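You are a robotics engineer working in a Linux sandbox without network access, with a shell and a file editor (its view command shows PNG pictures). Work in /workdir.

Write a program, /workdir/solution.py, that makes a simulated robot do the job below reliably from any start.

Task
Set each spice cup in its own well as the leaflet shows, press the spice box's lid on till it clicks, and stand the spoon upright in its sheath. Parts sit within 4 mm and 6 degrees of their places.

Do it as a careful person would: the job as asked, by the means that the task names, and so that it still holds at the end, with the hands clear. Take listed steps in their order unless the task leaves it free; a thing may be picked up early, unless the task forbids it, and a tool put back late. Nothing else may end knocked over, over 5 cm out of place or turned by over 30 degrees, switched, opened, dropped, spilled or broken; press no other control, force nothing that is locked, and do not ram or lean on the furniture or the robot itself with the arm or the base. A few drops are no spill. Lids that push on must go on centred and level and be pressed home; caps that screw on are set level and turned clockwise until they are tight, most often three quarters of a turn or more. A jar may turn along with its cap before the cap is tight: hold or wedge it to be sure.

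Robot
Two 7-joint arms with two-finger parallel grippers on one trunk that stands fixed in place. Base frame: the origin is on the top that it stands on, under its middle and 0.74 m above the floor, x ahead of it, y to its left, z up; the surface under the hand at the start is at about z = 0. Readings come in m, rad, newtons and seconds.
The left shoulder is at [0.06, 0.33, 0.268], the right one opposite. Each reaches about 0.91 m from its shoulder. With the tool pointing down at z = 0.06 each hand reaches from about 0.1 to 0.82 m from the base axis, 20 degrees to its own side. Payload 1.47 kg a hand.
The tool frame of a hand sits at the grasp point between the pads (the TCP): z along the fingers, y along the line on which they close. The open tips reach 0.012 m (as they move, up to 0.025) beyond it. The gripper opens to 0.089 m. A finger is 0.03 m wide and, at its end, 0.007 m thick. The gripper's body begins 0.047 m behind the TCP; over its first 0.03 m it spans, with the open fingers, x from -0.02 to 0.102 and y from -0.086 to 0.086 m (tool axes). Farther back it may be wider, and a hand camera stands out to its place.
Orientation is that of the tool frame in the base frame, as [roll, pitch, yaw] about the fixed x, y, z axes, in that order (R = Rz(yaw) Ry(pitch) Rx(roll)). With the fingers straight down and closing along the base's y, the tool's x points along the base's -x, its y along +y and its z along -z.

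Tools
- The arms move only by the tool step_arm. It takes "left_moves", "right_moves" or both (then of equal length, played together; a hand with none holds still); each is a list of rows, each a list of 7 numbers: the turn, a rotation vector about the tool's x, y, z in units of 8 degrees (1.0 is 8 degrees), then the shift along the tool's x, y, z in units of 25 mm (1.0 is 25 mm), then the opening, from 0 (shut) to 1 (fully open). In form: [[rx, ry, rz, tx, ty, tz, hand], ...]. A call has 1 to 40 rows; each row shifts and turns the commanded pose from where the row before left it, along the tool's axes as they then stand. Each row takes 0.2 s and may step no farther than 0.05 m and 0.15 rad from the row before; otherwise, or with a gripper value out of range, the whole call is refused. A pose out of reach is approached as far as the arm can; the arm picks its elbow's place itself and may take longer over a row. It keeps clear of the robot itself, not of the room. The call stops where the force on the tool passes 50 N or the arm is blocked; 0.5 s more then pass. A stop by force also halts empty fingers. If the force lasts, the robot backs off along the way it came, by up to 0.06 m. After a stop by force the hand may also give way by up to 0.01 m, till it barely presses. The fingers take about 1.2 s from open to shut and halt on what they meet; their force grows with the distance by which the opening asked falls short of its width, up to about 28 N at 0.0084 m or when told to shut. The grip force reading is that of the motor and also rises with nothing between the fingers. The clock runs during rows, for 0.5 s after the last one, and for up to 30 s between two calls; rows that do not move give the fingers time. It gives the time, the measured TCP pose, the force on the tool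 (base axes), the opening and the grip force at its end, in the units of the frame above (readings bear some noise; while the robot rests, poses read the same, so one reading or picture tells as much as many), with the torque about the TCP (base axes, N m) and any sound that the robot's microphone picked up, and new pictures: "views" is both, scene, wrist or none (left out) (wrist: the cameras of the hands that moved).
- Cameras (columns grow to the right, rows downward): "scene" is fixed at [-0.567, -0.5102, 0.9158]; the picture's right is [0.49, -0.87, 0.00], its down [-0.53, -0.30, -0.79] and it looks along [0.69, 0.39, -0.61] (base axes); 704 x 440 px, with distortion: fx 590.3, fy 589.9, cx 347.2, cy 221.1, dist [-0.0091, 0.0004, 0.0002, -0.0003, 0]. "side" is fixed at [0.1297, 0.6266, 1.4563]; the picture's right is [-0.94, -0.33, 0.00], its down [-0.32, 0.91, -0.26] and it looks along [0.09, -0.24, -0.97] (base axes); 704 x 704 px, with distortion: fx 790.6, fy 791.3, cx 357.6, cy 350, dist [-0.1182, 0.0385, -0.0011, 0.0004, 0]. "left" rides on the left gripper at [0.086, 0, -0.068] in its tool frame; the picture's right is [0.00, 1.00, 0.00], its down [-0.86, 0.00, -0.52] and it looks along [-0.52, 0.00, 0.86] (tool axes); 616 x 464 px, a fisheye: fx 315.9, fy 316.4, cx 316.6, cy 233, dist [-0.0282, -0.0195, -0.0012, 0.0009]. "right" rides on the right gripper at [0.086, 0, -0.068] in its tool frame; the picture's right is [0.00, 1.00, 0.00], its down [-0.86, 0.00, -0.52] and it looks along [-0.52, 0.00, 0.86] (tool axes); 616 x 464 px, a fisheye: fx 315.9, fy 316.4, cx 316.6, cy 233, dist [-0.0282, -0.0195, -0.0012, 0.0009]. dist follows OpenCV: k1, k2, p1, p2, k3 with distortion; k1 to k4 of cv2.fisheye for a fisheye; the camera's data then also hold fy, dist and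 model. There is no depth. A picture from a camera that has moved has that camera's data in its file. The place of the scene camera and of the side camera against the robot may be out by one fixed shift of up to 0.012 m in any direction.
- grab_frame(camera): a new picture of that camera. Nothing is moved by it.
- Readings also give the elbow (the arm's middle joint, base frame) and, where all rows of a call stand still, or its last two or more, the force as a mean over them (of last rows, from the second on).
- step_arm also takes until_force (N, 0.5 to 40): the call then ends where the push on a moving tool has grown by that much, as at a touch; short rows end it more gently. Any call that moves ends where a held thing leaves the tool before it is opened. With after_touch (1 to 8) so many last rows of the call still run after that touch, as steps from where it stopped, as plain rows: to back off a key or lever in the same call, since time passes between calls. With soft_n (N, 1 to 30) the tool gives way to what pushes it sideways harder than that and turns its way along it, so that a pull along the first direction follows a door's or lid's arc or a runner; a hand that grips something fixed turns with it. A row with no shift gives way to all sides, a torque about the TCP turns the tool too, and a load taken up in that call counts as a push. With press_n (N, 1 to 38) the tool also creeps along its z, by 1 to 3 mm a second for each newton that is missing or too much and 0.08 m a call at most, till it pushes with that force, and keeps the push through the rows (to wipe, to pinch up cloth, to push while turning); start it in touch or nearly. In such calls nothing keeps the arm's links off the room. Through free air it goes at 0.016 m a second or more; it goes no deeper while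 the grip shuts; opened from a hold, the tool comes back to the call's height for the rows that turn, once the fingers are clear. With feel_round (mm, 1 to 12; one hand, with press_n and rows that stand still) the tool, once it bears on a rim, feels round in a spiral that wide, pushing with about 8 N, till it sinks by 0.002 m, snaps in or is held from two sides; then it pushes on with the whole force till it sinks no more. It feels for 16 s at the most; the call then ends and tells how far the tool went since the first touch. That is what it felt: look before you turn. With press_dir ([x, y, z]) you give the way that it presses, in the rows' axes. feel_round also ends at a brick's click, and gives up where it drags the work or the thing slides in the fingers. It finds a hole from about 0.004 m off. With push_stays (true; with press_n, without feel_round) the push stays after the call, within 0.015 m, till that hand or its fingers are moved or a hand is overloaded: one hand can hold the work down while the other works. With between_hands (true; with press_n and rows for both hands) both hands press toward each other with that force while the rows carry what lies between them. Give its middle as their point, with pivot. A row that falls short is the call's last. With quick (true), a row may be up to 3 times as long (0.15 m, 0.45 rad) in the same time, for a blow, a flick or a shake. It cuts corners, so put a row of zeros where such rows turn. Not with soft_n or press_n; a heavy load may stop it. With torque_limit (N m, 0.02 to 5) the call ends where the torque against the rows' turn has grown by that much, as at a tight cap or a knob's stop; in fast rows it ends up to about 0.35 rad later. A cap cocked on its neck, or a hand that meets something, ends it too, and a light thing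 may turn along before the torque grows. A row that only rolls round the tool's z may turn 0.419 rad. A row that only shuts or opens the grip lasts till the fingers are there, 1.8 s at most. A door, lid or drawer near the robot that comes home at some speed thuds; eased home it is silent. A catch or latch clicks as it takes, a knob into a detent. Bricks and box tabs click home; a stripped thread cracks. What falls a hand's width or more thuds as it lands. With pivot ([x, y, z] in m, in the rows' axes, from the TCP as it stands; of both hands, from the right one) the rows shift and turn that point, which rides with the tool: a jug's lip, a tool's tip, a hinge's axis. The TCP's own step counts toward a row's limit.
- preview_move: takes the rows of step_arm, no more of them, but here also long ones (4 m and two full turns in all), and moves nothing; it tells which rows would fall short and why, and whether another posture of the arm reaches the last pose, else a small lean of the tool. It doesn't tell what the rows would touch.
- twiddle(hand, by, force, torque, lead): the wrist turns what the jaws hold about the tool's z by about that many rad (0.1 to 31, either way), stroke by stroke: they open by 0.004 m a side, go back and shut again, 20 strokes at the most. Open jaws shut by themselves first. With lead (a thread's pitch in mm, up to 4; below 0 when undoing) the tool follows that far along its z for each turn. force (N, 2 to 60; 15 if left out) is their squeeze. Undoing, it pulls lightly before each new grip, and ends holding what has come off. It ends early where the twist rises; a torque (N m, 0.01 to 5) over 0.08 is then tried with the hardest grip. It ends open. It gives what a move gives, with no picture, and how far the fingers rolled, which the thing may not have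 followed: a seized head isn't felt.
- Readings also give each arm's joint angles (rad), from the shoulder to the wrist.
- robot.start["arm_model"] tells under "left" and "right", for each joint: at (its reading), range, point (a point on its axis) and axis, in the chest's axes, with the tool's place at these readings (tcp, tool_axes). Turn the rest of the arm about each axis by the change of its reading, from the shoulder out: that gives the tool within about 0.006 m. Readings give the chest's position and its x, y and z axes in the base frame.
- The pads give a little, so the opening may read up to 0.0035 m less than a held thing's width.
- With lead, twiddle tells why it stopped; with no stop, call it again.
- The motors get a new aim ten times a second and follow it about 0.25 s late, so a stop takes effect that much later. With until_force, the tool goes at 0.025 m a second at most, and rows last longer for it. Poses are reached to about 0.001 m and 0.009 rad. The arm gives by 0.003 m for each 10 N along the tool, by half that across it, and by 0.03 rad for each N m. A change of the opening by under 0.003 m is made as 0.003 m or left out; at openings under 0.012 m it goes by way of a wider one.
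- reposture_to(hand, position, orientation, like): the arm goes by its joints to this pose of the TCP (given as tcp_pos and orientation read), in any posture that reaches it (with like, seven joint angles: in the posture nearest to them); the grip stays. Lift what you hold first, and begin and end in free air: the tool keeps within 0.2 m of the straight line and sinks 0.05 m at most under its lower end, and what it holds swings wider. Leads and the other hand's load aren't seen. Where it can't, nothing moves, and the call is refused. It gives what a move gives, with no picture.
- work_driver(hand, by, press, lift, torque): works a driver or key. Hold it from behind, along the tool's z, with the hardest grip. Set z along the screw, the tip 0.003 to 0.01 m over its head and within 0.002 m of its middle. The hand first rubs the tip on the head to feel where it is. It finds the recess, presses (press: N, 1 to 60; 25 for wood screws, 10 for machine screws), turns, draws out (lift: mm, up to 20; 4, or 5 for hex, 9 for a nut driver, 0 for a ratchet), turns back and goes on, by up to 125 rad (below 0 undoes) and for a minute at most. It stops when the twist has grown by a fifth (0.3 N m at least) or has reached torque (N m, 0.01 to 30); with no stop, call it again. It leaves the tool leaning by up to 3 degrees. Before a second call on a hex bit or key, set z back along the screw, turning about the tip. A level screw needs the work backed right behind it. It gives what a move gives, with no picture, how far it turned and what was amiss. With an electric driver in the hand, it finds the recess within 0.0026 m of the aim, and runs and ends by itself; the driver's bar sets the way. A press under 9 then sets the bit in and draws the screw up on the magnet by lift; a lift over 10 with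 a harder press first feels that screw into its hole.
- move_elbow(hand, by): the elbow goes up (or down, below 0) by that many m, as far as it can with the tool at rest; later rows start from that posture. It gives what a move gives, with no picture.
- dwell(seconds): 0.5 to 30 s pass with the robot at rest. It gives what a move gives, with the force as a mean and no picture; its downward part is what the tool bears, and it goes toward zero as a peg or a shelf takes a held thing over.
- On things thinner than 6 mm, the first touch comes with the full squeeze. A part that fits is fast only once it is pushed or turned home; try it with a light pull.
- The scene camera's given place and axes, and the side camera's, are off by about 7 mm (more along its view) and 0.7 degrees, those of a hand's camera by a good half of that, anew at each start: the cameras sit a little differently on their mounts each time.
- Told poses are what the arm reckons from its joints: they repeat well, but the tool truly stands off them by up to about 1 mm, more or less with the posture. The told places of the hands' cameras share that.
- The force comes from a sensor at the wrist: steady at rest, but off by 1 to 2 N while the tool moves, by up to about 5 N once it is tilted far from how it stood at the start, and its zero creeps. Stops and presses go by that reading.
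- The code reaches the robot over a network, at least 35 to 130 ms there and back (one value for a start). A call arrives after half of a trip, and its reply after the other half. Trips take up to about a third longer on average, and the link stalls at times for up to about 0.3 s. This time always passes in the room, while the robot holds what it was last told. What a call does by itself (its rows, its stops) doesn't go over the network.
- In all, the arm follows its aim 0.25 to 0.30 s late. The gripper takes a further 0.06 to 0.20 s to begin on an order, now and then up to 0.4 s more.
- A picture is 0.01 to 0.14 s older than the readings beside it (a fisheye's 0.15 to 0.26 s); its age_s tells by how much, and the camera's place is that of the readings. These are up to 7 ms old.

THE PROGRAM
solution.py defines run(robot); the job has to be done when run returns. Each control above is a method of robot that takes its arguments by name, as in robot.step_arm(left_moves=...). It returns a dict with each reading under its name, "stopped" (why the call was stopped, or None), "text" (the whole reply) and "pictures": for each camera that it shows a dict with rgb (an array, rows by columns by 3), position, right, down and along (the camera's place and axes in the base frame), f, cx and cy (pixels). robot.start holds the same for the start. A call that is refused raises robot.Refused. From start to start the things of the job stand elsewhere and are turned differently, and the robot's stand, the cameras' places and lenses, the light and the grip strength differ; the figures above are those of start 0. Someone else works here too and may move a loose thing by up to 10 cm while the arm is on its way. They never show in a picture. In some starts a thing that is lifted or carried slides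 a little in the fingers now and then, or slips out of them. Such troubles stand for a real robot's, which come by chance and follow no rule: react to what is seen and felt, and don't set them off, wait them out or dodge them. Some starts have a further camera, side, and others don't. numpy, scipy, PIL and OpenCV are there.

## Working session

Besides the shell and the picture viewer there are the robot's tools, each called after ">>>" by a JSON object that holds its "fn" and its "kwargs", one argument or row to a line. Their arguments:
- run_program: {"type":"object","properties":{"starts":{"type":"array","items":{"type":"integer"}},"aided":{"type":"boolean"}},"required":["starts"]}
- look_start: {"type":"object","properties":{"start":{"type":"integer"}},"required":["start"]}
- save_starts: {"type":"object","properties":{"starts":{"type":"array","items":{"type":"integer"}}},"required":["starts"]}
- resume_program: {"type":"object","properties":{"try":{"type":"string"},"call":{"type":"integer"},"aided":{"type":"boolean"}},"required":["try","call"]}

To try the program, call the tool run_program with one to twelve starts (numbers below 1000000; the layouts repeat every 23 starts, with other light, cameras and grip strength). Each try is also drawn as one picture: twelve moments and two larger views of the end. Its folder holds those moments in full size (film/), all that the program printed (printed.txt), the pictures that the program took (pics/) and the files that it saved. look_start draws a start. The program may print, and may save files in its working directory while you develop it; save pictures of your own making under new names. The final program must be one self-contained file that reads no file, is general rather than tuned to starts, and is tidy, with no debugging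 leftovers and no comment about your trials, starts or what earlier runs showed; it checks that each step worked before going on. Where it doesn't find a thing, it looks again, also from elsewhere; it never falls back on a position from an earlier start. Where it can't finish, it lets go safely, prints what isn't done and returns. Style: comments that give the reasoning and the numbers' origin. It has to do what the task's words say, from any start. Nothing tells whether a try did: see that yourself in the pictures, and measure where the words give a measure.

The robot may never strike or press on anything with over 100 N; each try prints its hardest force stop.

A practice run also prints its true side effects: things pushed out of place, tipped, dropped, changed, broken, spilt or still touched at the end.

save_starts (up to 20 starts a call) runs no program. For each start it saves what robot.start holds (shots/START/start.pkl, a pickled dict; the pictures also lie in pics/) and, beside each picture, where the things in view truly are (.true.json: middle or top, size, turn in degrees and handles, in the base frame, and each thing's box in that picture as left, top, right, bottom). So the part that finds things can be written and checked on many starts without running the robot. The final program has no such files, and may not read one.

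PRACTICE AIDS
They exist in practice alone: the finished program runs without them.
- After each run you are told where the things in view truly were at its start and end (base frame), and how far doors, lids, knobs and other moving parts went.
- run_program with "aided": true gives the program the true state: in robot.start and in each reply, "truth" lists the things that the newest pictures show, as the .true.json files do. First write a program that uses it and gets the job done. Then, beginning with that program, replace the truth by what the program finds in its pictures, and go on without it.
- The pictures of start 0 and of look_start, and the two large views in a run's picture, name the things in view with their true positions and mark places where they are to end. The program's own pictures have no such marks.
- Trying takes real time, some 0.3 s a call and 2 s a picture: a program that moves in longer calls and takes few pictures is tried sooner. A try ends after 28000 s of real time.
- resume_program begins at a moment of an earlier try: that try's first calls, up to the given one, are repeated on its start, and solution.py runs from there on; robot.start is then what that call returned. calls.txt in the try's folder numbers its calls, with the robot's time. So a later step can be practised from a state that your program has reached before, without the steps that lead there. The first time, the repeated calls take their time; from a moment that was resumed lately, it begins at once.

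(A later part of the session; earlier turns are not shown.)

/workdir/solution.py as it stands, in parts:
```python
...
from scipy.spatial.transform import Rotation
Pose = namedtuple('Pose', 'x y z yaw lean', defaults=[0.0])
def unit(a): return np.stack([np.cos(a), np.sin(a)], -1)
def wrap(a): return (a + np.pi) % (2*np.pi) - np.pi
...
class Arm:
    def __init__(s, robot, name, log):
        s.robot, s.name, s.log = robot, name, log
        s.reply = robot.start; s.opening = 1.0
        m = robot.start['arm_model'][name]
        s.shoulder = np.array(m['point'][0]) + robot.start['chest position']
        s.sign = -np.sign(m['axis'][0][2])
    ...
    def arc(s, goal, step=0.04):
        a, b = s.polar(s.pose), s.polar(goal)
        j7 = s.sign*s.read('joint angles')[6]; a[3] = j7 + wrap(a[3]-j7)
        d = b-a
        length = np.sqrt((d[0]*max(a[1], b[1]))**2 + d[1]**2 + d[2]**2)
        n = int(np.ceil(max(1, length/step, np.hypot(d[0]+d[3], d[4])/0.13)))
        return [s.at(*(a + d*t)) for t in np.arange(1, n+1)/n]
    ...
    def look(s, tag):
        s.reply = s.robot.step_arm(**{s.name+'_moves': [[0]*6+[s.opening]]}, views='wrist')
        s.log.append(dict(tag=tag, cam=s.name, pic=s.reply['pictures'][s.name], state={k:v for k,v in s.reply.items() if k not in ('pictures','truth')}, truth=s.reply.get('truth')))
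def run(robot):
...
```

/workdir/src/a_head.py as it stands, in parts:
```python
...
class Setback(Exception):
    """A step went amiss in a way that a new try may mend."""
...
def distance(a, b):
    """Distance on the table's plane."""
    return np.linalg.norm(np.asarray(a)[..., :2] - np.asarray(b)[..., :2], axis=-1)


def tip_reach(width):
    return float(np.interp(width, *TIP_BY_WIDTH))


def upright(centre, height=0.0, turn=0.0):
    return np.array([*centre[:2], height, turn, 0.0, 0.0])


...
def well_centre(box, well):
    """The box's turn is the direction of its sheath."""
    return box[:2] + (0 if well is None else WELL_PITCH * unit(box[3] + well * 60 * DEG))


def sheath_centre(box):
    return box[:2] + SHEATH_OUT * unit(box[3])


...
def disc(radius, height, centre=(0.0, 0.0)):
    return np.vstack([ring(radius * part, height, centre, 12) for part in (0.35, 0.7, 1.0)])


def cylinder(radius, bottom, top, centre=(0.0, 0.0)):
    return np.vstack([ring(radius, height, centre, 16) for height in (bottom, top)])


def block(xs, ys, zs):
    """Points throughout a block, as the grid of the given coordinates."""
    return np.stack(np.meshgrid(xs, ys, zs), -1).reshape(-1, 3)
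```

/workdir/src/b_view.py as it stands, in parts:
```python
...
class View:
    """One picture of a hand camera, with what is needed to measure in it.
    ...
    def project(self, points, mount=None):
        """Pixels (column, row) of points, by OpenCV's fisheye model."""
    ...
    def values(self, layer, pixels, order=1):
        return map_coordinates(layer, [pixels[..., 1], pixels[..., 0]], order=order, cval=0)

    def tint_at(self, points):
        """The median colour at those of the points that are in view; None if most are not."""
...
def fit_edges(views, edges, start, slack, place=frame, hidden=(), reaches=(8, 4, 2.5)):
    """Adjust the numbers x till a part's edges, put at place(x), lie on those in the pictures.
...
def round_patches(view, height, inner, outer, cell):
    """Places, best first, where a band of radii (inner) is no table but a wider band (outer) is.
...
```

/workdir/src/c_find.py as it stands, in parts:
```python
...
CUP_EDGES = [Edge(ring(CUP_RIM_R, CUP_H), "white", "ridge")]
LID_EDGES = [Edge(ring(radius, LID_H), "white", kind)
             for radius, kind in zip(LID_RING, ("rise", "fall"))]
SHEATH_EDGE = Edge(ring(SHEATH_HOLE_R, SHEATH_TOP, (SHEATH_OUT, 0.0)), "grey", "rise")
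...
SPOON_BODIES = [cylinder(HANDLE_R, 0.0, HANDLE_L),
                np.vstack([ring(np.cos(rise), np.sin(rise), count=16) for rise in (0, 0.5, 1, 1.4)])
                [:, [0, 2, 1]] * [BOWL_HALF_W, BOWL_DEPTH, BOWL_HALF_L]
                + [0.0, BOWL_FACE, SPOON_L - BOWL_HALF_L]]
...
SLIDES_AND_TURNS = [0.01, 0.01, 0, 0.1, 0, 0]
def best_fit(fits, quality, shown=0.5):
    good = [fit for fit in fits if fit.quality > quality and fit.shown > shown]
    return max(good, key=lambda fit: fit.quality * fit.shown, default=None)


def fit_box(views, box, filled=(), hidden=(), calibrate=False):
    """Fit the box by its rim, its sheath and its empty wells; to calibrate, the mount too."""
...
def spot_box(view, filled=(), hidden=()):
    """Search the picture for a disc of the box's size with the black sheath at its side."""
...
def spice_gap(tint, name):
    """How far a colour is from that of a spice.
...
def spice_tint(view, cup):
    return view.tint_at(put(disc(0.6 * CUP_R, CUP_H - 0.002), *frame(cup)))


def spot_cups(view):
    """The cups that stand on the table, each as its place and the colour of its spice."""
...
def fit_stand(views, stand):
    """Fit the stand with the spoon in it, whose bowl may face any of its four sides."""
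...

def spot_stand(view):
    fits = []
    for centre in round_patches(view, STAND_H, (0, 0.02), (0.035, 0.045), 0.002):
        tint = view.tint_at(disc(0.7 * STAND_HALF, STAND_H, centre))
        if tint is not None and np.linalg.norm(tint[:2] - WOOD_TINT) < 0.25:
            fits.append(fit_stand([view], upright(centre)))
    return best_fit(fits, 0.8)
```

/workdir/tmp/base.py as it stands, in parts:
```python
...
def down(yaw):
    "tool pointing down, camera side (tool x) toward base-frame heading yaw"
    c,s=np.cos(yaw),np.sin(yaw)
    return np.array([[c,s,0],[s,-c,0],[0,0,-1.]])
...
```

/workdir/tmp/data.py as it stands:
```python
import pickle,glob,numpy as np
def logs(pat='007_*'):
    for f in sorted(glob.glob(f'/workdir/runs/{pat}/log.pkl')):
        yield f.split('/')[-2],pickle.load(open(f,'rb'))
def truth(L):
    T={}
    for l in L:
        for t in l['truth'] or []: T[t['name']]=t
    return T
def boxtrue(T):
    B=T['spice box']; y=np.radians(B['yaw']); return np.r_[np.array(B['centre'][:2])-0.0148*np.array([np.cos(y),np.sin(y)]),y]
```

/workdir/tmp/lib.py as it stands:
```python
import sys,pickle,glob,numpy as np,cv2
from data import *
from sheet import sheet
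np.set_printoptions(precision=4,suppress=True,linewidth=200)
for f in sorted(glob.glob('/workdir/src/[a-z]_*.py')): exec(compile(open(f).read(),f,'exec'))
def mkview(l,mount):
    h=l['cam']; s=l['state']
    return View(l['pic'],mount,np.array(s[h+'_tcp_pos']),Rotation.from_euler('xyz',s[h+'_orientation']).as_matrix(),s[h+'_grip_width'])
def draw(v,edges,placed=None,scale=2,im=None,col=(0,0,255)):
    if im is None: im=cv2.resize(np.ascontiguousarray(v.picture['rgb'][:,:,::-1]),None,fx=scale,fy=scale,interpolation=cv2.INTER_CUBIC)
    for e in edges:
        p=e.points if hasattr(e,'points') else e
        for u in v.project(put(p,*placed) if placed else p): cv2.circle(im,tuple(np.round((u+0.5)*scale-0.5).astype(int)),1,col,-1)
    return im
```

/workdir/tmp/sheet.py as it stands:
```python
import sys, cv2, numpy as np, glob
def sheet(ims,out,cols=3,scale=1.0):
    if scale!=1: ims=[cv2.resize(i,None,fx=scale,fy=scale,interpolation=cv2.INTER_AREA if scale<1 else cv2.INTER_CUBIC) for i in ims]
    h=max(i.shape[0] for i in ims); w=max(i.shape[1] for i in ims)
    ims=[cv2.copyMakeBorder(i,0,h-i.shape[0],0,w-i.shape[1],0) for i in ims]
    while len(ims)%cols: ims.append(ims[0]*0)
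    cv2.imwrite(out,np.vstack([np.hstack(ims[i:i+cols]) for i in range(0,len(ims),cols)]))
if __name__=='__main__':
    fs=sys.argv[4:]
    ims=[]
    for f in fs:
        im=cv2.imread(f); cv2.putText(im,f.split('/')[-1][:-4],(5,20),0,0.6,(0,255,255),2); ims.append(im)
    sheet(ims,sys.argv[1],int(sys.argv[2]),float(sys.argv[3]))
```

```bash
cd /workdir && python - <<'E'
s=open('/workdir/src/c_find.py').read()
s=s[:s.index("def spot_stand")]+'''def spot_stand(view, cups):
    """Brown spices are of the wood's colour, so the places of the cups are passed over."""
    fits = []
    for centre in round_patches(view, STAND_H, (0, 0.02), (0.035, 0.045), 0.002):
        tint = view.tint_at(disc(0.7 * STAND_HALF, STAND_H, centre))
        if (tint is not None and np.linalg.norm(tint[:2] - WOOD_TINT) < 0.25
                and all(distance(cup, centre) > 0.035 for cup in cups)):
            fits.append(fit_stand([view], upright(centre)))
    return best_fit(fits, 0.9)
'''
open('/workdir/src/c_find.py','w').write(s)
E
cat > src/d_arm.py <<'E'

# ------------------------------------------------------------------------------------ the arms

# yaw is the direction of the hand's camera side; lean tilts the hand's body toward that side.
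Pose = namedtuple("Pose", "x y z yaw lean", defaults=[0.0])

TRAVEL_Z = 0.17  # puts the fingertips 4 cm over the spoon, the tallest of the parts
REST = (30 * DEG, 0.28, 0.34)  # heading, reach and height: clear of wall, leaflet and other arm
# The arm as its arm_model gives it: upper arm, forearm and hand, each as (along, across).
UPPER_ARM, FOREARM, HAND = (0.293, 0.0525), (0.3425, 0.0775), (0.247, 0.076)


def tool_axes(yaw, lean):
    return Rotation.from_euler("yxz", [-lean, np.pi, yaw]).as_matrix()


def backed(pose, by):
    """The pose drawn back along the fingers."""
    return Pose(*(pose[:3] - by * tool_axes(pose.yaw, pose.lean)[:, 2]), pose.yaw, pose.lean)


class Arm:
    def __init__(self, robot, name):
        self.robot, self.name, self.reply = robot, name, robot.start
        model = robot.start["arm_model"][name]
        self.shoulder = np.add(model["point"][0], robot.start["chest position"])
        self.handed = -np.sign(model["axis"][0][2])  # the sense in which joints 1 and 7 count
        self.mount = np.zeros(6)
        self.opening = FULL_OPENING
        self.hold = None

    def read(self, reading):
        return np.array(self.reply[f"{self.name}_{reading}"])

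    @property
    def axes(self):
        return Rotation.from_euler("xyz", self.read("orientation")).as_matrix()

    @property
    def pose(self):
        axes = self.axes
        return Pose(*self.read("tcp_pos"), np.arctan2(axes[0, 1], -axes[1, 1]),
                    np.arcsin(-axes[2, 0]))

    def heading(self, place):
        return np.arctan2(place[1] - self.shoulder[1], place[0] - self.shoulder[0])

    def polar(self, pose):
        """A pose as heading and reach from the shoulder, height, twist off the heading and lean."""
        heading = self.heading(pose)
        return np.array([heading, distance(pose, self.shoulder), pose.z,
                         wrap(pose.yaw - heading), pose.lean])

    def at(self, heading, reach, z, twist=0.0, lean=0.0):
        return Pose(*(self.shoulder[:2] + reach * unit(heading)), z, heading + twist, lean)

    def path(self, goal, step=0.03):
        """Poses up to the goal, on an arc round the arm's own base and without winding the wrist."""
        start = self.polar(self.pose)
        wound = self.handed * self.read("joint angles")[6]
        start[3] = wound + wrap(start[3] - wound)
        way = self.polar(goal) - start
        length = np.linalg.norm([way[0] * (start[1] + max(way[1], 0)), way[1], way[2]])
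        count = int(np.ceil(max(1, length / step, np.hypot(way[0] + way[3], way[4]) / 0.12)))
        return [self.at(*(start + way * part)) for part in np.arange(1, count + 1) / count]

    def rows(self, poses):
        rows, tcp, axes = [], self.read("tcp_pos"), self.axes
        for pose in poses:
            aim = tool_axes(pose.yaw, pose.lean)
            turn = Rotation.from_matrix(axes.T @ aim).as_rotvec() / (8 * DEG)
            rows.append([*turn, *((pose[:3] - tcp) @ axes / 0.025), self.opening / FULL_OPENING])
            tcp, axes = np.array(pose[:3]), aim
        return np.array(rows).tolist()

    def reaches(self, poses):
        preview = self.robot.preview_move(**{f"{self.name}_moves": self.rows(poses)})
        return "fall short" not in preview["text"]

    def step(self, rows, **options):
        self.reply = self.robot.step_arm(**{f"{self.name}_moves": rows}, **options)

    def go(self, goal, step=0.03):
        poses = self.path(goal, step)
        for first in range(0, len(poses), 40):
            self.step(self.rows(poses[first:first + 40]))
            if self.reply["stopped"]:
                raise Setback(f"the {self.name} arm was stopped: {self.reply['stopped']}")
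        if np.linalg.norm(np.subtract(self.pose[:3], goal[:3])) > 0.006:
            raise Setback(f"the {self.name} arm fell short")

    def feel(self, goal, force=4.0):
        """Creep toward the goal till something is touched; returns how far it still is."""
        self.step(self.rows(self.path(goal, 0.003)[:40]), until_force=force)
        return np.linalg.norm(np.subtract(self.pose[:3], goal[:3]))

    def grip(self, opening):
        self.opening = opening
        self.step([[0.0] * 6 + [opening / FULL_OPENING]])
        return float(self.read("grip_width"))

    def look(self):
        """A picture after a still row, since the picture is older than the pose given with it."""
        self.step([[0.0] * 6 + [self.opening / FULL_OPENING]], views="wrist")
        return View(self.reply["pictures"][self.name], self.mount, self.read("tcp_pos"), self.axes,
                    float(self.read("grip_width")))

    def square_up(self):
        """With the hand upright, bring the elbow back into the vertical plane through it."""
        if max(abs(self.read("joint angles")[[2, 4]])) < 0.2:
            return
        heading, reach, z, twist, _ = self.polar(self.pose)
        out, up = reach - HAND[1], z + HAND[0] - self.shoulder[2]
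        upper, fore, span = np.hypot(*UPPER_ARM), np.hypot(*FOREARM), np.hypot(out, up)
        at_shoulder, at_elbow = np.arccos(np.clip(
            [(upper ** 2 + span ** 2 - fore ** 2) / (2 * upper * span),
             (upper ** 2 + fore ** 2 - span ** 2) / (2 * upper * fore)], -1, 1))
        crank, fore_crank = np.arctan2(*UPPER_ARM[::-1]), np.arctan2(*FOREARM[::-1])
        pitch = np.pi / 2 - np.arctan2(up, out) - at_shoulder - crank
        bend = np.pi - at_elbow + crank + fore_crank
        joints = [-self.handed * heading, pitch, 0, bend, 0, np.pi - pitch - bend,
                  self.handed * twist]
        self.reply = self.robot.reposture_to(
            hand=self.name, position=self.read("tcp_pos").tolist(),
            orientation=self.read("orientation").tolist(), like=np.array(joints).tolist())

    def rise(self, z=TRAVEL_Z):
        """Draw the hand back along its fingers, then out from the base and upright at height z."""
        if self.pose.z < z - 0.01:
            self.go(backed(self.pose, min(0.09, z - self.pose.z)), 0.02)
        heading, reach, height, twist, lean = self.polar(self.pose)
        if height < z - 0.01 or abs(lean) > 3 * DEG:
            self.go(self.at(heading, max(reach, 0.24), max(height, z), twist))

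    def park(self):
        self.rise()
        self.go(self.at(*REST), 0.04)
        self.square_up()


# A part that is carried: its shape and how to fit it, its radius, how far above its foot the
# fingertips take it, the opening that they come with and the width that they then read.
Part = namedtuple("Part", "shape fit radius height grip opening width")
# 18 mm of a cup's wall are a firm hold and leave the fingertips 6 mm over the wells' plate.
CUP = Part(CUP_EDGES, fit_edges, CUP_R, CUP_H, CUP_H - 0.018, 0.07, 0.0505)
LID = Part(LID_EDGES, fit_edges, LID_R, KNOB_TOP, LID_H + 0.0035, 0.05, 0.0276)
# This puts the pads on the top of the handle, which is thicker than the bowl above it.
SPOON = Part(SPOON_BODIES, fit_wood, BOWL_HALF_W, SPOON_L, 0.056, 0.04, 0.0096)


class Hold:
    """How a part sits in the hand.

    x is where its gripped point is in the tool's axes, its turn against the hand's yaw, its roll
    about the tool's x and the hand's lean at which it is upright.
    """

    def __init__(self, name, part, lean=0.0, turn=0.0):
        self.name, self.part = name, part
        self.x = np.array([0, 0, tip_reach(part.width), turn, 0, lean])

    def frame(self, tcp, axes, x=None):
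        x = self.x if x is None else x
        own = axes @ tool_axes(0, x[5]).T @ Rotation.from_euler("zx", x[3:5]).as_matrix()
        return put(x[:3], tcp, axes) - self.part.grip * own[:, 2], own

    def pose(self, foot, yaw):
        """The hand's pose that has the part upright with its foot at that point."""
        offset, _ = self.frame(np.zeros(3), tool_axes(yaw, self.x[5]))
        return Pose(*(foot[:3] - offset), yaw, self.x[5])

    def body(self, view):
        part = self.part
        return put(cylinder(part.radius + 0.002, 0, part.height), *self.frame(view.tcp, view.axes))

    def measure(self, view):
        """Flat pads leave a part free to slide along them and to swing about their line only."""
        def place(x):
            return self.frame(view.tcp, view.axes, x)

        slack = [0.004, 0.001, 0.004, 0, 0.01, 0.08]
        fit = self.part.fit([view], self.part.shape, self.x, slack, place)
        if fit.quality < 0.6:
            raise Setback(f"the {self.name} is not seen in the hand")
        self.x = fit.x
E
cat > src/e_table.py <<'E'

# ----------------------------------------------------------------------------------- the table

CELL = 0.005
GRID = np.stack(np.meshgrid(np.arange(-0.2, 1.05, CELL), np.arange(-0.6, 0.95, CELL),
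                            indexing="ij"), -1)  # a little more than the hands reach


def hand_points(pose, width):
    """Points on the underside of the hand: fingertips, fingers, linkage, body and camera."""
    tip, across = tip_reach(width), np.array([-1, 1])
    along = [-FINGER_HALF, 0, FINGER_HALF]
    points = np.vstack([block(along, across * (width / 2 + FINGER_THICK), [tip]),
                        block(along, across * (width / 2 + 0.012), [tip - 0.021]),
                        block(along, across * (width / 2 + 0.035), [-0.03]),
                        block(np.linspace(-0.02, 0.102, 7), np.linspace(-0.086, 0.086, 9), [-0.047]),
                        block([-0.045, 0.115], [-0.04, 0, 0.04], [-0.08])])
    return put(points, np.array(pose[:3]), tool_axes(pose.yaw, pose.lean))


class Table:
    """What is known of the table: the places of the parts and where it was seen to be bare."""

    def __init__(self):
        self.box = None
        self.loose = {}  # places of the cups and the lid on the table, and of the spoon's stand
        self.seated = []  # the cups in their wells
        self.closed = False
        self.bare = np.zeros(GRID.shape[:2], bool)
        self.room = None

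    @property
    def filled(self):
        return [WELLS[name] for name in self.seated]

    def posts(self, without=None):
        """The parts as upright cylinders (x, y, radius, top)."""
        posts = [(*self.box[:2], BOX_R, RIM_TOP), (*sheath_centre(self.box), SHEATH_R, SHEATH_TOP)]
        posts += [(*well_centre(self.box, well), CUP_R, FLOOR + CUP_H) for well in self.filled]
        sizes = {"lid": [(LID_R, LID_H), (KNOB_R, KNOB_TOP)],
                 "spoon": [(1.42 * STAND_HALF, STAND_H), (BOWL_HALF_W, FLOOR + SPOON_L)]}
        if self.closed:
            posts += [(*self.box[:2], radius, LID_REST + top) for radius, top in sizes["lid"]]
        for name, place in self.loose.items():
            if name != without:
                posts += [(*place[:2], *size) for size in sizes.get(name, [(CUP_R, CUP_H)])]
        return np.array(posts)

    def note(self, views, wanted=(*WELLS, "lid", "spoon")):
        """Take in what the pictures show; returns the names of the loose parts seen."""
        def slant(view, place):
            return distance(view.eye, place) / view.eye[2]

        sightings = sorted(((slant(view, place), place, tint) for view in views
                            for place, tint in spot_cups(view)
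                            if distance(place, self.box) > BOX_R), key=lambda each: each[0])
        cups = []  # each cup's place comes from its steepest view, its colour from them all
        for _, place, _ in sightings:
            if all(distance(place, other) > CUP_R for other, _ in cups):
                tints = [tint for _, at, tint in sightings if distance(at, place) < CUP_R]
                cups.append((place, np.median(tints, 0)))
        seen = self._name_cups(cups)

        finders = {"lid": spot_lid, "spoon": lambda view: spot_stand(view, [at for at, _ in cups])}
        for name in set(finders) & set(wanted):
            fits = [(view, fit.x) for view in views if (fit := finders[name](view))
                    and distance(fit.x, self.box) > BOX_R]
            if fits:
                seen[name] = min(fits, key=lambda each: slant(*each))[1]
        self.loose.update(seen)
        self._map_bare(views)
        return set(seen)

    def _name_cups(self, cups):
        """Match cups to spices, one each, by colour; a cup that has not moved tends to its name."""
        names = [name for name in WELLS if name not in self.seated]
        if not cups or not names:
            return {}
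        gaps = np.array([[spice_gap(tint, name) for name in names] for _, tint in cups])
        moved = np.array([[name in self.loose and distance(place, self.loose[name]) > CUP_R
                           for name in names] for place, _ in cups])
        return {names[column]: cups[row][0]
                for row, column in zip(*linear_sum_assignment(gaps + 0.1 * moved))
                if gaps[row, column] < 0.4}

    def _map_bare(self, views):
        """Whatever is neither table nor a known part (leaflet, jar, robot) counts as tall."""
        for view in views:
            pixels = view.project(np.dstack([GRID, np.zeros(GRID.shape[:2])]))
            self.bare |= ((view.values(view.layers["table"], pixels) > 0.5)
                          & view.values(view.clear, pixels, 0)
                          & (distance(GRID, view.eye) < 1.6 * view.eye[2]))
        for *centre, radius, _ in self.posts():
            self.bare |= distance(GRID, centre) < radius + 0.01
        # Specks and slivers under 35 mm across are shadows and glints.
        bare = cv2.morphologyEx(self.bare.astype(np.uint8), cv2.MORPH_CLOSE, np.ones((7, 7))) > 0
        self.room = CELL * (distance_transform_edt(bare) - distance_transform_edt(~bare))

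    def room_at(self, points):
        """Distance to the nearest tall thing; below zero inside it."""
        cells = (points[..., :2] - GRID[0, 0]) / CELL
        return map_coordinates(self.room, [cells[..., 0], cells[..., 1]], order=1, mode="nearest")

    def crowding(self, points, without=None, margins=(0.015, 0.04)):
        """A cost for coming nearer to parts and to tall things than the margins.

        It is 1 at touching a part. Tall things count less, as most of them lean away.
        """
        posts = self.posts(without)
        gaps = np.maximum(distance(points[:, None], posts) - posts[:, 2],
                          points[:, None, 2] - posts[:, 3])
        near, tall = (max(0.0, 1 - gap.min() / margin) ** 2
                      for gap, margin in zip((gaps, self.room_at(points)), margins))
        return near + 0.15 * tall

    def clear_height(self, path, radius, without=None):
        """The height for the foot of a part that is carried along these points.

        It is at least 12 mm over the cups in the box, in case something was moved into the way.
        """
        posts = self.posts(without)
        gaps = distance(np.array(path)[:, None], posts) - posts[:, 2] - radius
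        return max([FLOOR + CUP_H, *posts[gaps.min(0) < 0.03, 3]]) + 0.012

    def free_spot(self, arm, radius, near):
        """The nearest place where the arm's upright hand can set down a part of that radius."""
        spots = GRID[::2, ::2].reshape(-1, 2)
        posts = self.posts()
        gap = (distance(spots[:, None], posts) - posts[:, 2]).min(1) - radius
        reach = distance(spots, arm.shoulder)
        lack = sum(np.maximum(0, want) for want in
                   (0.05 - gap, radius + 0.07 - self.room_at(spots), 0.25 - reach, reach - 0.6))
        return spots[np.argmin(20 * lack + distance(spots, near))]

    def finger_room(self, centre, yaw):
        """The least gap from the opened fingers, round a cup in the box, to the rim or a cup."""
        across = np.array([-1, 1]) * (CUP_RELEASE / 2 + FINGER_THICK)
        points = put(block(np.linspace(-FINGER_HALF, FINGER_HALF, 7), across, [0]),
                     np.array([*centre, 0]), tool_axes(yaw, 0))
        return min([RIM_R - 0.0015 - distance(points, self.box).max(),
                    *(distance(points, well_centre(self.box, well)).min() - CUP_R
                      for well in self.filled)])
E
cat > src/f_job.py <<'E'

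# ------------------------------------------------------------------------------------- the job

# Poses (heading in degrees, reach, lean in degrees) from which each camera, 0.33 m up, sees its
# side of the table. They keep the right hand off the wall and both off the robot's mast.
SURVEY = {"right": [(50, 0.42, -16), (80, 0.33, -8)],
          "left": [(30, 0.28, 0), (30, 0.48, -16), (-5, 0.5, -16), (-40, 0.4, -16), (-65, 0.28, 0)]}
SECOND_SURVEY = {"right": [(35, 0.26, 0), (60, 0.26, 8), (95, 0.26, 0)],
                 "left": [(85, 0.28, 0), (50, 0.42, -8), (10, 0.6, -16), (-15, 0.3, 0),
                          (-50, 0.36, 8)]}
CUP_RELEASE = 0.0555  # frees the cup by 1.7 mm a side; the next cup is only 12 mm from it
UPRIGHT_ENOUGH = 4 * DEG  # of the 6 degrees allowed; the rest is for the error of the measure
TRIES = 5


class Job:
    def __init__(self, robot):
        self.arms = [Arm(robot, "right"), Arm(robot, "left")]
        self.arm = self.arms[-1]  # the one at work; the other is parked
        self.table = Table()

    def use(self, arm):
        if arm is not self.arm:
            self.arm.park()
            self.arm = arm
        return arm

    def arm_for(self, place):
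        return self.use(min(self.arms, key=lambda arm: distance(arm.shoulder, place)))

    # Looking.

    def sweep(self, survey):
        views = []
        for arm in self.arms:
            self.use(arm).park()
            arm.grip(FULL_OPENING)
            for heading, reach, lean in survey[arm.name]:
                arm.go(arm.at(heading * DEG, reach, 0.33, 0, lean * DEG), 0.04)
                views.append(arm.look())
        return views

    def look_down(self, place, z, twist=0.0, hand=None):
        """A picture from over a place; the camera's tilt puts it a little behind the TCP."""
        arm = self.arm
        yaw = arm.heading(place) + twist
        goal = Pose(*(place[:2] + 0.015 * unit(yaw)), z, yaw)
        heading, reach, *rest = arm.polar(goal)
        arm.go(arm.at(heading, max(reach, 0.24), *rest), 0.04)
        return arm.look()

    def prepare(self):
        """Find the box, calibrate each hand's camera on it, and find the other parts."""
        for arm in self.arms:
            arm.rise(REST[2])
            arm.park()
        views = []
        for survey in (SURVEY, SECOND_SURVEY):
            views += self.sweep(survey)
            if fit := best_fit(filter(None, map(spot_box, views)), 0):
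                break
        else:
            raise Setback("the box is not found")
        self.table.box = fit.x
        for arm in reversed(self.arms):
            self.use(arm)
            views += self.calibrate(arm)
        self.table.note(views)

    def calibrate(self, arm):
        """Views from two heights and three sides tell the mount's errors from the box's place."""
        for _ in range(TRIES):
            views = [self.look_down(self.table.box, z, twist * DEG)
                     for z, twist in ((0.3, 0), (0.16, 0), (0.16, 80), (0.16, -80))]
            latest = next(filter(None, map(spot_box, reversed(views))), None)
            self.table.box = latest.x if latest else self.table.box
            fit = fit_box(views, self.table.box, calibrate=True)
            # The box may have been moved between the views; then they do not all agree.
            if fit.quality > 0.72:
                self.table.box, arm.mount[:] = fit.x[:6], fit.x[6:]
                return views
        raise Setback(f"the {arm.name} camera cannot be calibrated on the box")

    def confirm_box(self, view, hidden=()):
        """Measure the box afresh; False if it is no longer where it was."""
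        table = self.table
        fit = fit_box([view], table.box, table.filled, hidden)
        if fit.quality < 0.55 or distance(fit.x, table.box) > 0.004:
            return False
        table.box = fit.x
        return True

    def find_box(self):
        """Look for the box from higher up, where the view takes in the 10 cm it may have gone."""
        arm, table = self.arm, self.table
        arm.rise(0.22)
        for twist in (0, 70, -70, 140):
            view = self.look_down(table.box, 0.25, twist * DEG)
            hidden = [arm.hold.body(view)] if arm.hold and arm.hold.part is CUP else []
            if fit := spot_box(view, table.filled, hidden):
                table.box = fit_box([view], fit.x, table.filled, hidden).x
                return
        raise Setback("the box is not found")

    def search(self, name):
        """Look for a loose part round its last known place, then all over the table."""
        last = self.table.loose.pop(name, None)
        if last is not None:
            self.arm_for(last).rise()
            for twist in (0, 60, -60):
                if name in self.table.note([self.look_down(last, 0.28, twist * DEG)], [name]):
                    return
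        for survey in (SECOND_SURVEY, SURVEY):
            if name in self.table.note(self.sweep(survey), [name]):
                return
        raise Setback(f"the {name} is not found")

    # Taking and setting down.

    def plan_grasp(self, name, part, foot, yaws=None):
        """Go near the part and choose the hand's yaw and lean: with room, and within reach."""
        arm = self.arm_for(foot)
        heading, reach = arm.heading(foot), distance(foot, arm.shoulder)
        options = []
        for yaw in heading + np.arange(-165, 166, 15) * DEG if yaws is None else yaws:
            for lean in np.arange(0, 36, 5) * DEG if part is CUP else [0.0]:
                hold = Hold(name, part, lean, wrap(foot[3] - yaw) if part is SPOON else 0.0)
                pose = hold.pose(foot, yaw)
                # With the wrist nearer than this to the base, the elbow swings far out behind.
                wrist = distance(backed(pose, HAND[0]), arm.shoulder) - HAND[1] * np.cos(lean)
                if wrist > 0.14 and (lean == 0 or np.cos(yaw - heading) > 0.3):
                    cost = (self.table.crowding(hand_points(pose, part.opening), name)
                            + 0.05 * wrap(yaw - heading) ** 2 + 0.3 * (lean > 0) + 0.5 * lean)
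                    options.append((cost, hold, pose))
        arm.rise()
        arm.go(arm.at(heading, max(reach, 0.26), TRAVEL_Z), 0.04)
        arm.square_up()
        for _, hold, pose in sorted(options, key=lambda option: option[0])[:25]:
            if arm.reaches([*arm.path(backed(pose, 0.11), 0.1), pose]):
                return hold, pose
        raise Setback(f"the {name} is out of reach")

    def close_in(self, name, part):
        """Hover over a cup or the lid till it is seen where the hand is aimed."""
        for _ in range(TRIES):
            if name not in self.table.loose:
                self.search(name)
            aim = self.table.loose[name]
            hold, pose = self.plan_grasp(name, part, aim)
            self.arm.opening = part.opening
            self.arm.go(backed(pose, 0.11))
            if name not in self.table.note([self.arm.look()], [name]):
                self.search(name)
            elif distance(self.table.loose[name], aim) < 0.012:
                return hold, pose.yaw
        raise Setback(f"the {name} does not stay in its place")

    def take(self, hold, foot, yaw):
        """From a hover: look once more from just over the part, go down round it and lift it."""
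        arm, part, name = self.arm, hold.part, hold.name
        arm.go(backed(hold.pose(foot, yaw), part.height - part.grip + 0.015), 0.015)
        fit = part.fit([arm.look()], part.shape, foot, [0.003, 0.003, 0, 0, 0, 0])
        if fit.quality < 0.55 or distance(fit.x, foot) > 0.005:
            raise Setback(f"the {name} is not where it was")
        if arm.feel(hold.pose(fit.x, yaw)) > 0.004:
            raise Setback(f"a finger met something at the {name}")
        if abs(arm.grip(0.0) - part.width) > 0.004:
            arm.grip(part.opening)
            raise Setback(f"the fingers missed the {name}")
        arm.hold, self.origin = hold, fit.x
        self.table.loose.pop(name, None)
        arm.go(arm.pose._replace(z=arm.pose.z + 0.015), 0.008)
        hold.measure(arm.look())

    def carry(self, spot, yaw):
        """Lift the held part just clear of what lies on the way and bring it over the spot."""
        arm, hold = self.arm, self.arm.hold
        foot, _ = hold.frame(arm.read("tcp_pos"), arm.axes)
        way = [foot[:2], *(pose[:2] for pose in arm.path(hold.pose(upright(spot), yaw)))]
        height = self.table.clear_height(way, max(hold.part.radius, 0.04))
        if foot[2] < height:
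            arm.go(arm.pose._replace(z=arm.pose.z + height - foot[2]), 0.015)
        arm.go(hold.pose(upright(spot, height), yaw), 0.02)

    def lower(self, spot, height, yaw):
        """Set the held part's foot down at that height; returns how much too high it came to rest."""
        arm, hold = self.arm, self.arm.hold
        arm.feel(hold.pose(upright(spot, height - 0.004), yaw), 3.0)
        return hold.frame(arm.read("tcp_pos"), arm.axes)[0][2] - height

    def let_go(self, opening):
        arm = self.arm
        part, arm.hold = arm.hold.part, None
        arm.grip(opening)
        arm.go(backed(arm.pose, part.height - part.grip + 0.012), 0.006)

    def set_aside(self):
        """Stand the held cup or lid on a free part of the table."""
        arm, hold = self.arm, self.arm.hold
        spot = self.table.free_spot(arm, hold.part.radius, arm.pose)
        yaw = arm.heading(spot) + arm.polar(arm.pose)[3]
        self.carry(spot, yaw)
        hold.measure(arm.look())
        arm.go(hold.pose(upright(spot, 0.015), yaw), 0.01)
        self.lower(spot, 0.0, yaw)
        self.table.loose[hold.name] = upright(spot)
        self.let_go(hold.part.opening)

    # The leaflet's steps.

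    def yaw_at_well(self, well):
        """The yaw that leaves the fingers room in the box and the hand's body room outside it."""
        arm, table = self.arm, self.table
        centre = well_centre(table.box, well)
        heading = arm.heading(centre)

        def cost(yaw):
            points = hand_points(arm.hold.pose(upright(centre, FLOOR), yaw), CUP_RELEASE)
            return (max(0.0, 1 - table.finger_room(centre, yaw) / 0.004)
                    + table.crowding(points[points[:, 2] > 0.06]) + 0.05 * (yaw - heading) ** 2)

        return min(heading + np.arange(-120, 121, 4) * DEG, key=cost)

    def seat_cup(self, name):
        table, well = self.table, WELLS[name]
        for _ in range(3):
            hold, yaw = self.close_in(name, CUP)
            self.take(hold, table.loose[name], yaw)
            if abs(hold.x[5]) < UPRIGHT_ENOUGH:
                break
            self.set_aside()  # a leaning hand has no room in the box, so the cup is taken anew
        else:
            raise Setback(f"the {name} cannot be taken upright")
        arm = self.arm
        for _ in range(TRIES):
            yaw = self.yaw_at_well(well)
            self.carry(well_centre(table.box, well), yaw)
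            if self.aim(lambda: well_centre(table.box, well), WELL_TOP + 0.008, yaw):
                break
            self.find_box()
        else:
            raise Setback("the box does not stay in its place")
        if self.lower(well_centre(table.box, well), FLOOR, yaw) > 0.004:
            arm.go(arm.pose._replace(z=arm.pose.z + 0.03), 0.01)
            raise Setback(f"the {name} did not go down into its well")
        table.seated.append(name)
        self.let_go(CUP_RELEASE)
        arm.go(arm.pose._replace(z=0.14), 0.02)
        self.check_cups(arm.look(), [name])

    def aim(self, target, height, yaw):
        """Come down to that height over target(), measuring the held part and the box in the same
        pictures, which cancels what error is left in the camera. False if the box has moved."""
        arm, hold = self.arm, self.arm.hold
        for _ in range(2):
            view = arm.look()
            hold.measure(view)
            if not self.confirm_box(view, [hold.body(view)] if hold.part is CUP else []):
                return False
            arm.go(hold.pose(upright(target(), height), yaw), 0.008)
        return True

    def check_cups(self, view, names):
        for name in names:
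            place = upright(well_centre(self.table.box, WELLS[name]), FLOOR)
            fit = fit_edges([view], CUP_EDGES, place, [0.002, 0.002, 0.004, 0, 0.05, 0.05])
            print("cup", name, ((fit.x - place) * 1e3).round(1), round(fit.quality, 2),
                  round(spice_gap(spice_tint(view, fit.x), name), 2))

    def put_lid_on(self):
        table = self.table
        hold, yaw = self.close_in("lid", LID)
        self.take(hold, table.loose["lid"], yaw)
        arm = self.arm
        for _ in range(TRIES):
            yaw = min(arm.heading(table.box) + np.arange(-90, 91, 15) * DEG, key=lambda yaw: (
                table.crowding(hand_points(hold.pose(upright(table.box, LID_REST + 0.02), yaw), 0.03))
                + 0.05 * (yaw - arm.heading(table.box)) ** 2))
            self.carry(table.box, yaw)
            if self.aim(lambda: table.box, LID_REST + 0.018, yaw):
                break
            self.find_box()
        else:
            raise Setback("the box does not stay in its place")
        high = self.lower(table.box, LID_REST, yaw)
        print("lid high", high)
        table.closed = True
        self.let_go(LID.opening)

    def press_lid(self):
        arm, table = self.arm, self.table
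        arm.go(arm.pose._replace(z=0.15), 0.02)
        view = arm.look()
        fit = fit_edges([view], LID_EDGES, upright(table.box, LID_REST), [0.003] * 3 + [0, 0.03, 0.03])
        print("lid", ((fit.x - upright(table.box, LID_REST)) * 1e3).round(1), fit.quality)
        arm.grip(0.0)
        top = Pose(*fit.x[:2], LID_REST + KNOB_TOP + tip_reach(0), arm.pose.yaw)
        arm.go(top._replace(z=top.z + 0.008), 0.015)
        for force in (20, 30, 40):
            arm.feel(top._replace(z=top.z - 0.02), force)
            heard = arm.reply.get("heard")
            print("press", force, heard, arm.read("force"), arm.pose.z - top.z, arm.reply["stopped"])
            arm.go(top._replace(z=top.z + 0.008), 0.008)
            if heard:
                break
        else:
            raise Setback("the lid did not click")

    def stand_spoon(self):
        table = self.table
        if "spoon" not in table.loose:
            self.search("spoon")
        arm = self.arm_for(table.loose["spoon"])
        arm.rise()
        arm.opening = SPOON.opening
        views = [self.look_down(table.loose["spoon"], TRAVEL_Z, twist * DEG) for twist in (45, -45)]
        if "spoon" not in table.note(views[-1:], ["spoon"]):
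            raise Setback("the spoon is not where it was")
        fit = fit_stand(views, table.loose["spoon"])
        if fit.quality < 0.85:
            raise Setback("the spoon is not where it was")
        foot = upright(fit.x, FLOOR, fit.x[3])
        hold, pose = self.plan_grasp("spoon", SPOON, foot, [foot[3], foot[3] + np.pi])
        arm.go(backed(pose, 0.085))
        self.take(hold, foot, pose.yaw)
        arm.go(arm.pose._replace(z=arm.pose.z + 0.03), 0.01)
        yaw = table.box[3] - hold.x[3]
        self.carry(sheath_centre(table.box), yaw)
        for _ in range(2):
            view = arm.look()
            hold.measure(view)
            fit = fit_edges([view], [*LID_EDGES, SHEATH_EDGE._replace(points=SHEATH_EDGE.points - [0, 0, LID_REST - 0.0015])],
                            upright(table.box, LID_REST - 0.0015, table.box[3]), SLIDES_AND_TURNS)
            print("spoon", (hold.x * 1e3).round(1), ((fit.x - table.box) * 1e3).round(1), fit.quality)
            arm.go(hold.pose(upright(sheath_centre(fit.x), SHEATH_TOP + 0.012), yaw), 0.008)
        print("spoon high", self.lower(sheath_centre(fit.x), FLOOR, yaw))
        self.let_go(0.03)
        arm.rise()
        arm.look()

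    def persist(self, step, *arguments):
        for tries_left in reversed(range(TRIES)):
            try:
                return step(*arguments)
            except Setback as setback:
                print(f"Setback: {setback}.")
                arm = self.arm
                if arm.hold and abs(arm.read("grip_width") - arm.hold.part.width) > 0.004:
                    self.table.loose[arm.hold.name] = upright(arm.pose)
                    arm.hold = None
                    arm.grip(FULL_OPENING)
                if arm.hold:
                    self.set_aside()
                arm.rise()
                if not tries_left:
                    raise


def run(robot):
    job = Job(robot)
    job.persist(job.prepare)
    for name in WELLS:
        job.persist(job.seat_cup, name)
    job.persist(job.put_lid_on)
    job.persist(job.press_lid)
    job.persist(job.stand_spoon)
    job.arm.park()
E
cat > tmp/dev.py <<'E'

# ---- development harness (not part of the final program)
import pickle as _pickle, builtins as _b, traceback as _tb, sys as _sys, time as _time
_run = run
def run(robot):
    global print
    out = open('out.txt', 'w'); log = []; calls = [0]; notes = []; last = {}
    def P(*a):
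        _b.print(f'[{calls[0]}]', *a, file=out, flush=True)
        if str(a[0]).startswith(('Setback', 'Not', 'MOVED')): notes.append(f'[{calls[0]}] ' + ' '.join(map(str, a))[:90])
    print = P
    def stack():
        f = _sys._getframe(2); names = []
        while f and f.f_code.co_name != 'run':
            if f.f_code.co_name not in ('persist', 'step', '<listcomp>', '<lambda>'): names.append(f.f_code.co_name)
            f = f.f_back
        return '/'.join(names[::-1])
    class Spy:
        start = robot.start; Refused = robot.Refused
        def __getattr__(self, name):
            def call(**k):
                r = getattr(robot, name)(**k); calls[0] += 1; tag = stack()
                if name != 'preview_move':
                    h = k.get('hand') or ('left' if 'left_moves' in k else 'right')
                    _b.print(f"[{calls[0]}]    {tag} {h[0]} t={r['time']} p={r[h+'_tcp_pos']} w={r[h+'_grip_width']} F={r[h+'_force']} J={np.round(r[h+'_joint angles'],1).tolist()}",
                             r['stopped'] or '', r.get('heard') or '', file=out, flush=True)
                elif 'short' in r['text']: _b.print(f'[{calls[0]}]    preview', r['text'][:150], file=out)
                for cam, pic in r['pictures'].items():
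                    log.append(dict(tag=tag, call=calls[0], cam=cam, pic=pic, state={a: v for a, v in r.items() if a not in ('pictures', 'truth')}, truth=r.get('truth')))
                return r
            return call
    for name in ('fit_edges', 'fit_wood'): pass
    t0 = _time.process_time()
    try: _run(Spy())
    except BaseException: P('Not done: crash'); _tb.print_exc(file=out); notes.append(_tb.format_exc()[-200:])
    for l in log: l['pic'] = dict(l['pic'], rgb=cv2.imencode('.png', np.asarray(l['pic']['rgb']))[1])
    _pickle.dump(log, open('log.pkl', 'wb'))
    _b.print(f'cpu {_time.process_time()-t0:.0f}', '; '.join(notes[:6]))
E
cat > build.sh <<'E'
#!/bin/bash
cd /workdir
python - "$@" <<'P'
import glob,sys
parts=[open(f).read().strip('\n') for f in sorted(glob.glob('src/[a-z]_*.py'))]
if 'dev' in sys.argv: parts.append(open('tmp/dev.py').read().strip('\n'))
open('solution.py','w').write('\n\n\n'.join(parts)+'\n')
P
python -c "import ast;ast.parse(open('/workdir/solution.py').read())"; wc -l solution.py
E
chmod +x build.sh; ./build.sh dev; cd tmp; python - <<'E'
from lib import *
for y,l in ((.3,.2),(-2,-.3)):
    c, s = np.cos(y), np.sin(y)
    print(abs(np.array([[c, s, 0], [s, -c, 0], [0, 0, -1.]]) @ Rotation.from_rotvec([0, -l, 0]).as_matrix()-tool_axes(y,l)).max())
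E
python -m pyflakes ../solution.py
```

```text
1174 solution.py
1.249000902703301e-16
2.220446049250313e-16
python3.13: No module named pyflakes
```

>>> {"fn": "run_program", "kwargs": {
  "starts": [0],
  "aided": true
}}

```text
start 0: the program ran to its end; ended at 730 s after 476 calls; force stops 0; side effects: none; picture: runs/009_start0/film.png
truly, at the start (base frame, m): spice box middle [0.392, 0.109, 0.02], turned 142.0 degrees; salt cup middle [0.242, 0.343, 0.021], turned -137.0 degrees; turmeric cup middle [0.089, -0.164, 0.021], turned 105.0 degrees; chilli cup middle [0.12, 0.004, 0.021], turned 160.0 degrees; cardamom cup middle [0.532, 0.589, 0.021], turned -73.0 degrees; mustard seed cup middle [0.045, 0.154, 0.021], turned -125.0 degrees; coriander cup middle [0.25, 0.012, 0.021], turned -38.0 degrees; cumin cup middle [0.167, 0.301, 0.021], turned 143.0 degrees; spice spoon middle [0.474, 0.497, 0.055], turned -118.0 degrees; spice box lid middle [0.598, 0.287, 0.027], turned -136.0 degrees; spoon stand middle [0.474, 0.497, 0.014], turned -118.0 degrees; leaflet middle [0.593, -0.042, 0.133], turned -135.0 degrees
truly, at the end (base frame, m): spice box middle [0.392, 0.109, 0.02], turned 142.0 degrees; salt cup middle [0.405, 0.1, 0.025], turned -176.0 degrees; turmeric cup middle [0.089, -0.164, 0.021], turned 105.0 degrees; chilli cup middle [0.41, 0.278, 0.021], turned -148.0 degrees; cardamom cup middle [0.532, 0.589, 0.021], turned -73.0 degrees; mustard seed cup middle [0.045, 0.154, 0.021], turned -125.0 degrees; coriander cup middle [0.25, 0.012, 0.021], turned -38.0 degrees; cumin cup middle [0.167, 0.301, 0.021], turned 143.0 degrees; spice spoon middle [0.474, 0.497, 0.055], turned -118.0 degrees; spice box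 lid middle [0.598, 0.287, 0.027], turned -136.0 degrees; spoon stand middle [0.474, 0.497, 0.014], turned -118.0 degrees; second socket switch middle [0.316, -0.458, 0.407], turned to -7.0 degrees (shut -7.0, open 7.0); leaflet middle [0.593, -0.042, 0.133], turned -135.0 degrees
truly, parts that move: second socket switch turns from -7 (shut) to 7 (open) degrees: -7 at the start, -7 to -7 on the way, -7 at the end
cpu 29 [77] Setback: the salt is not where it was.; [101] Setback: the salt did not go down into its well.; [127] Setback: the salt did not go down into its well.; [153] Setback: the salt did not go down into its well.; [235] Setback: the box does not stay in its place.; [294] Setback: the box does not stay in its place.
```

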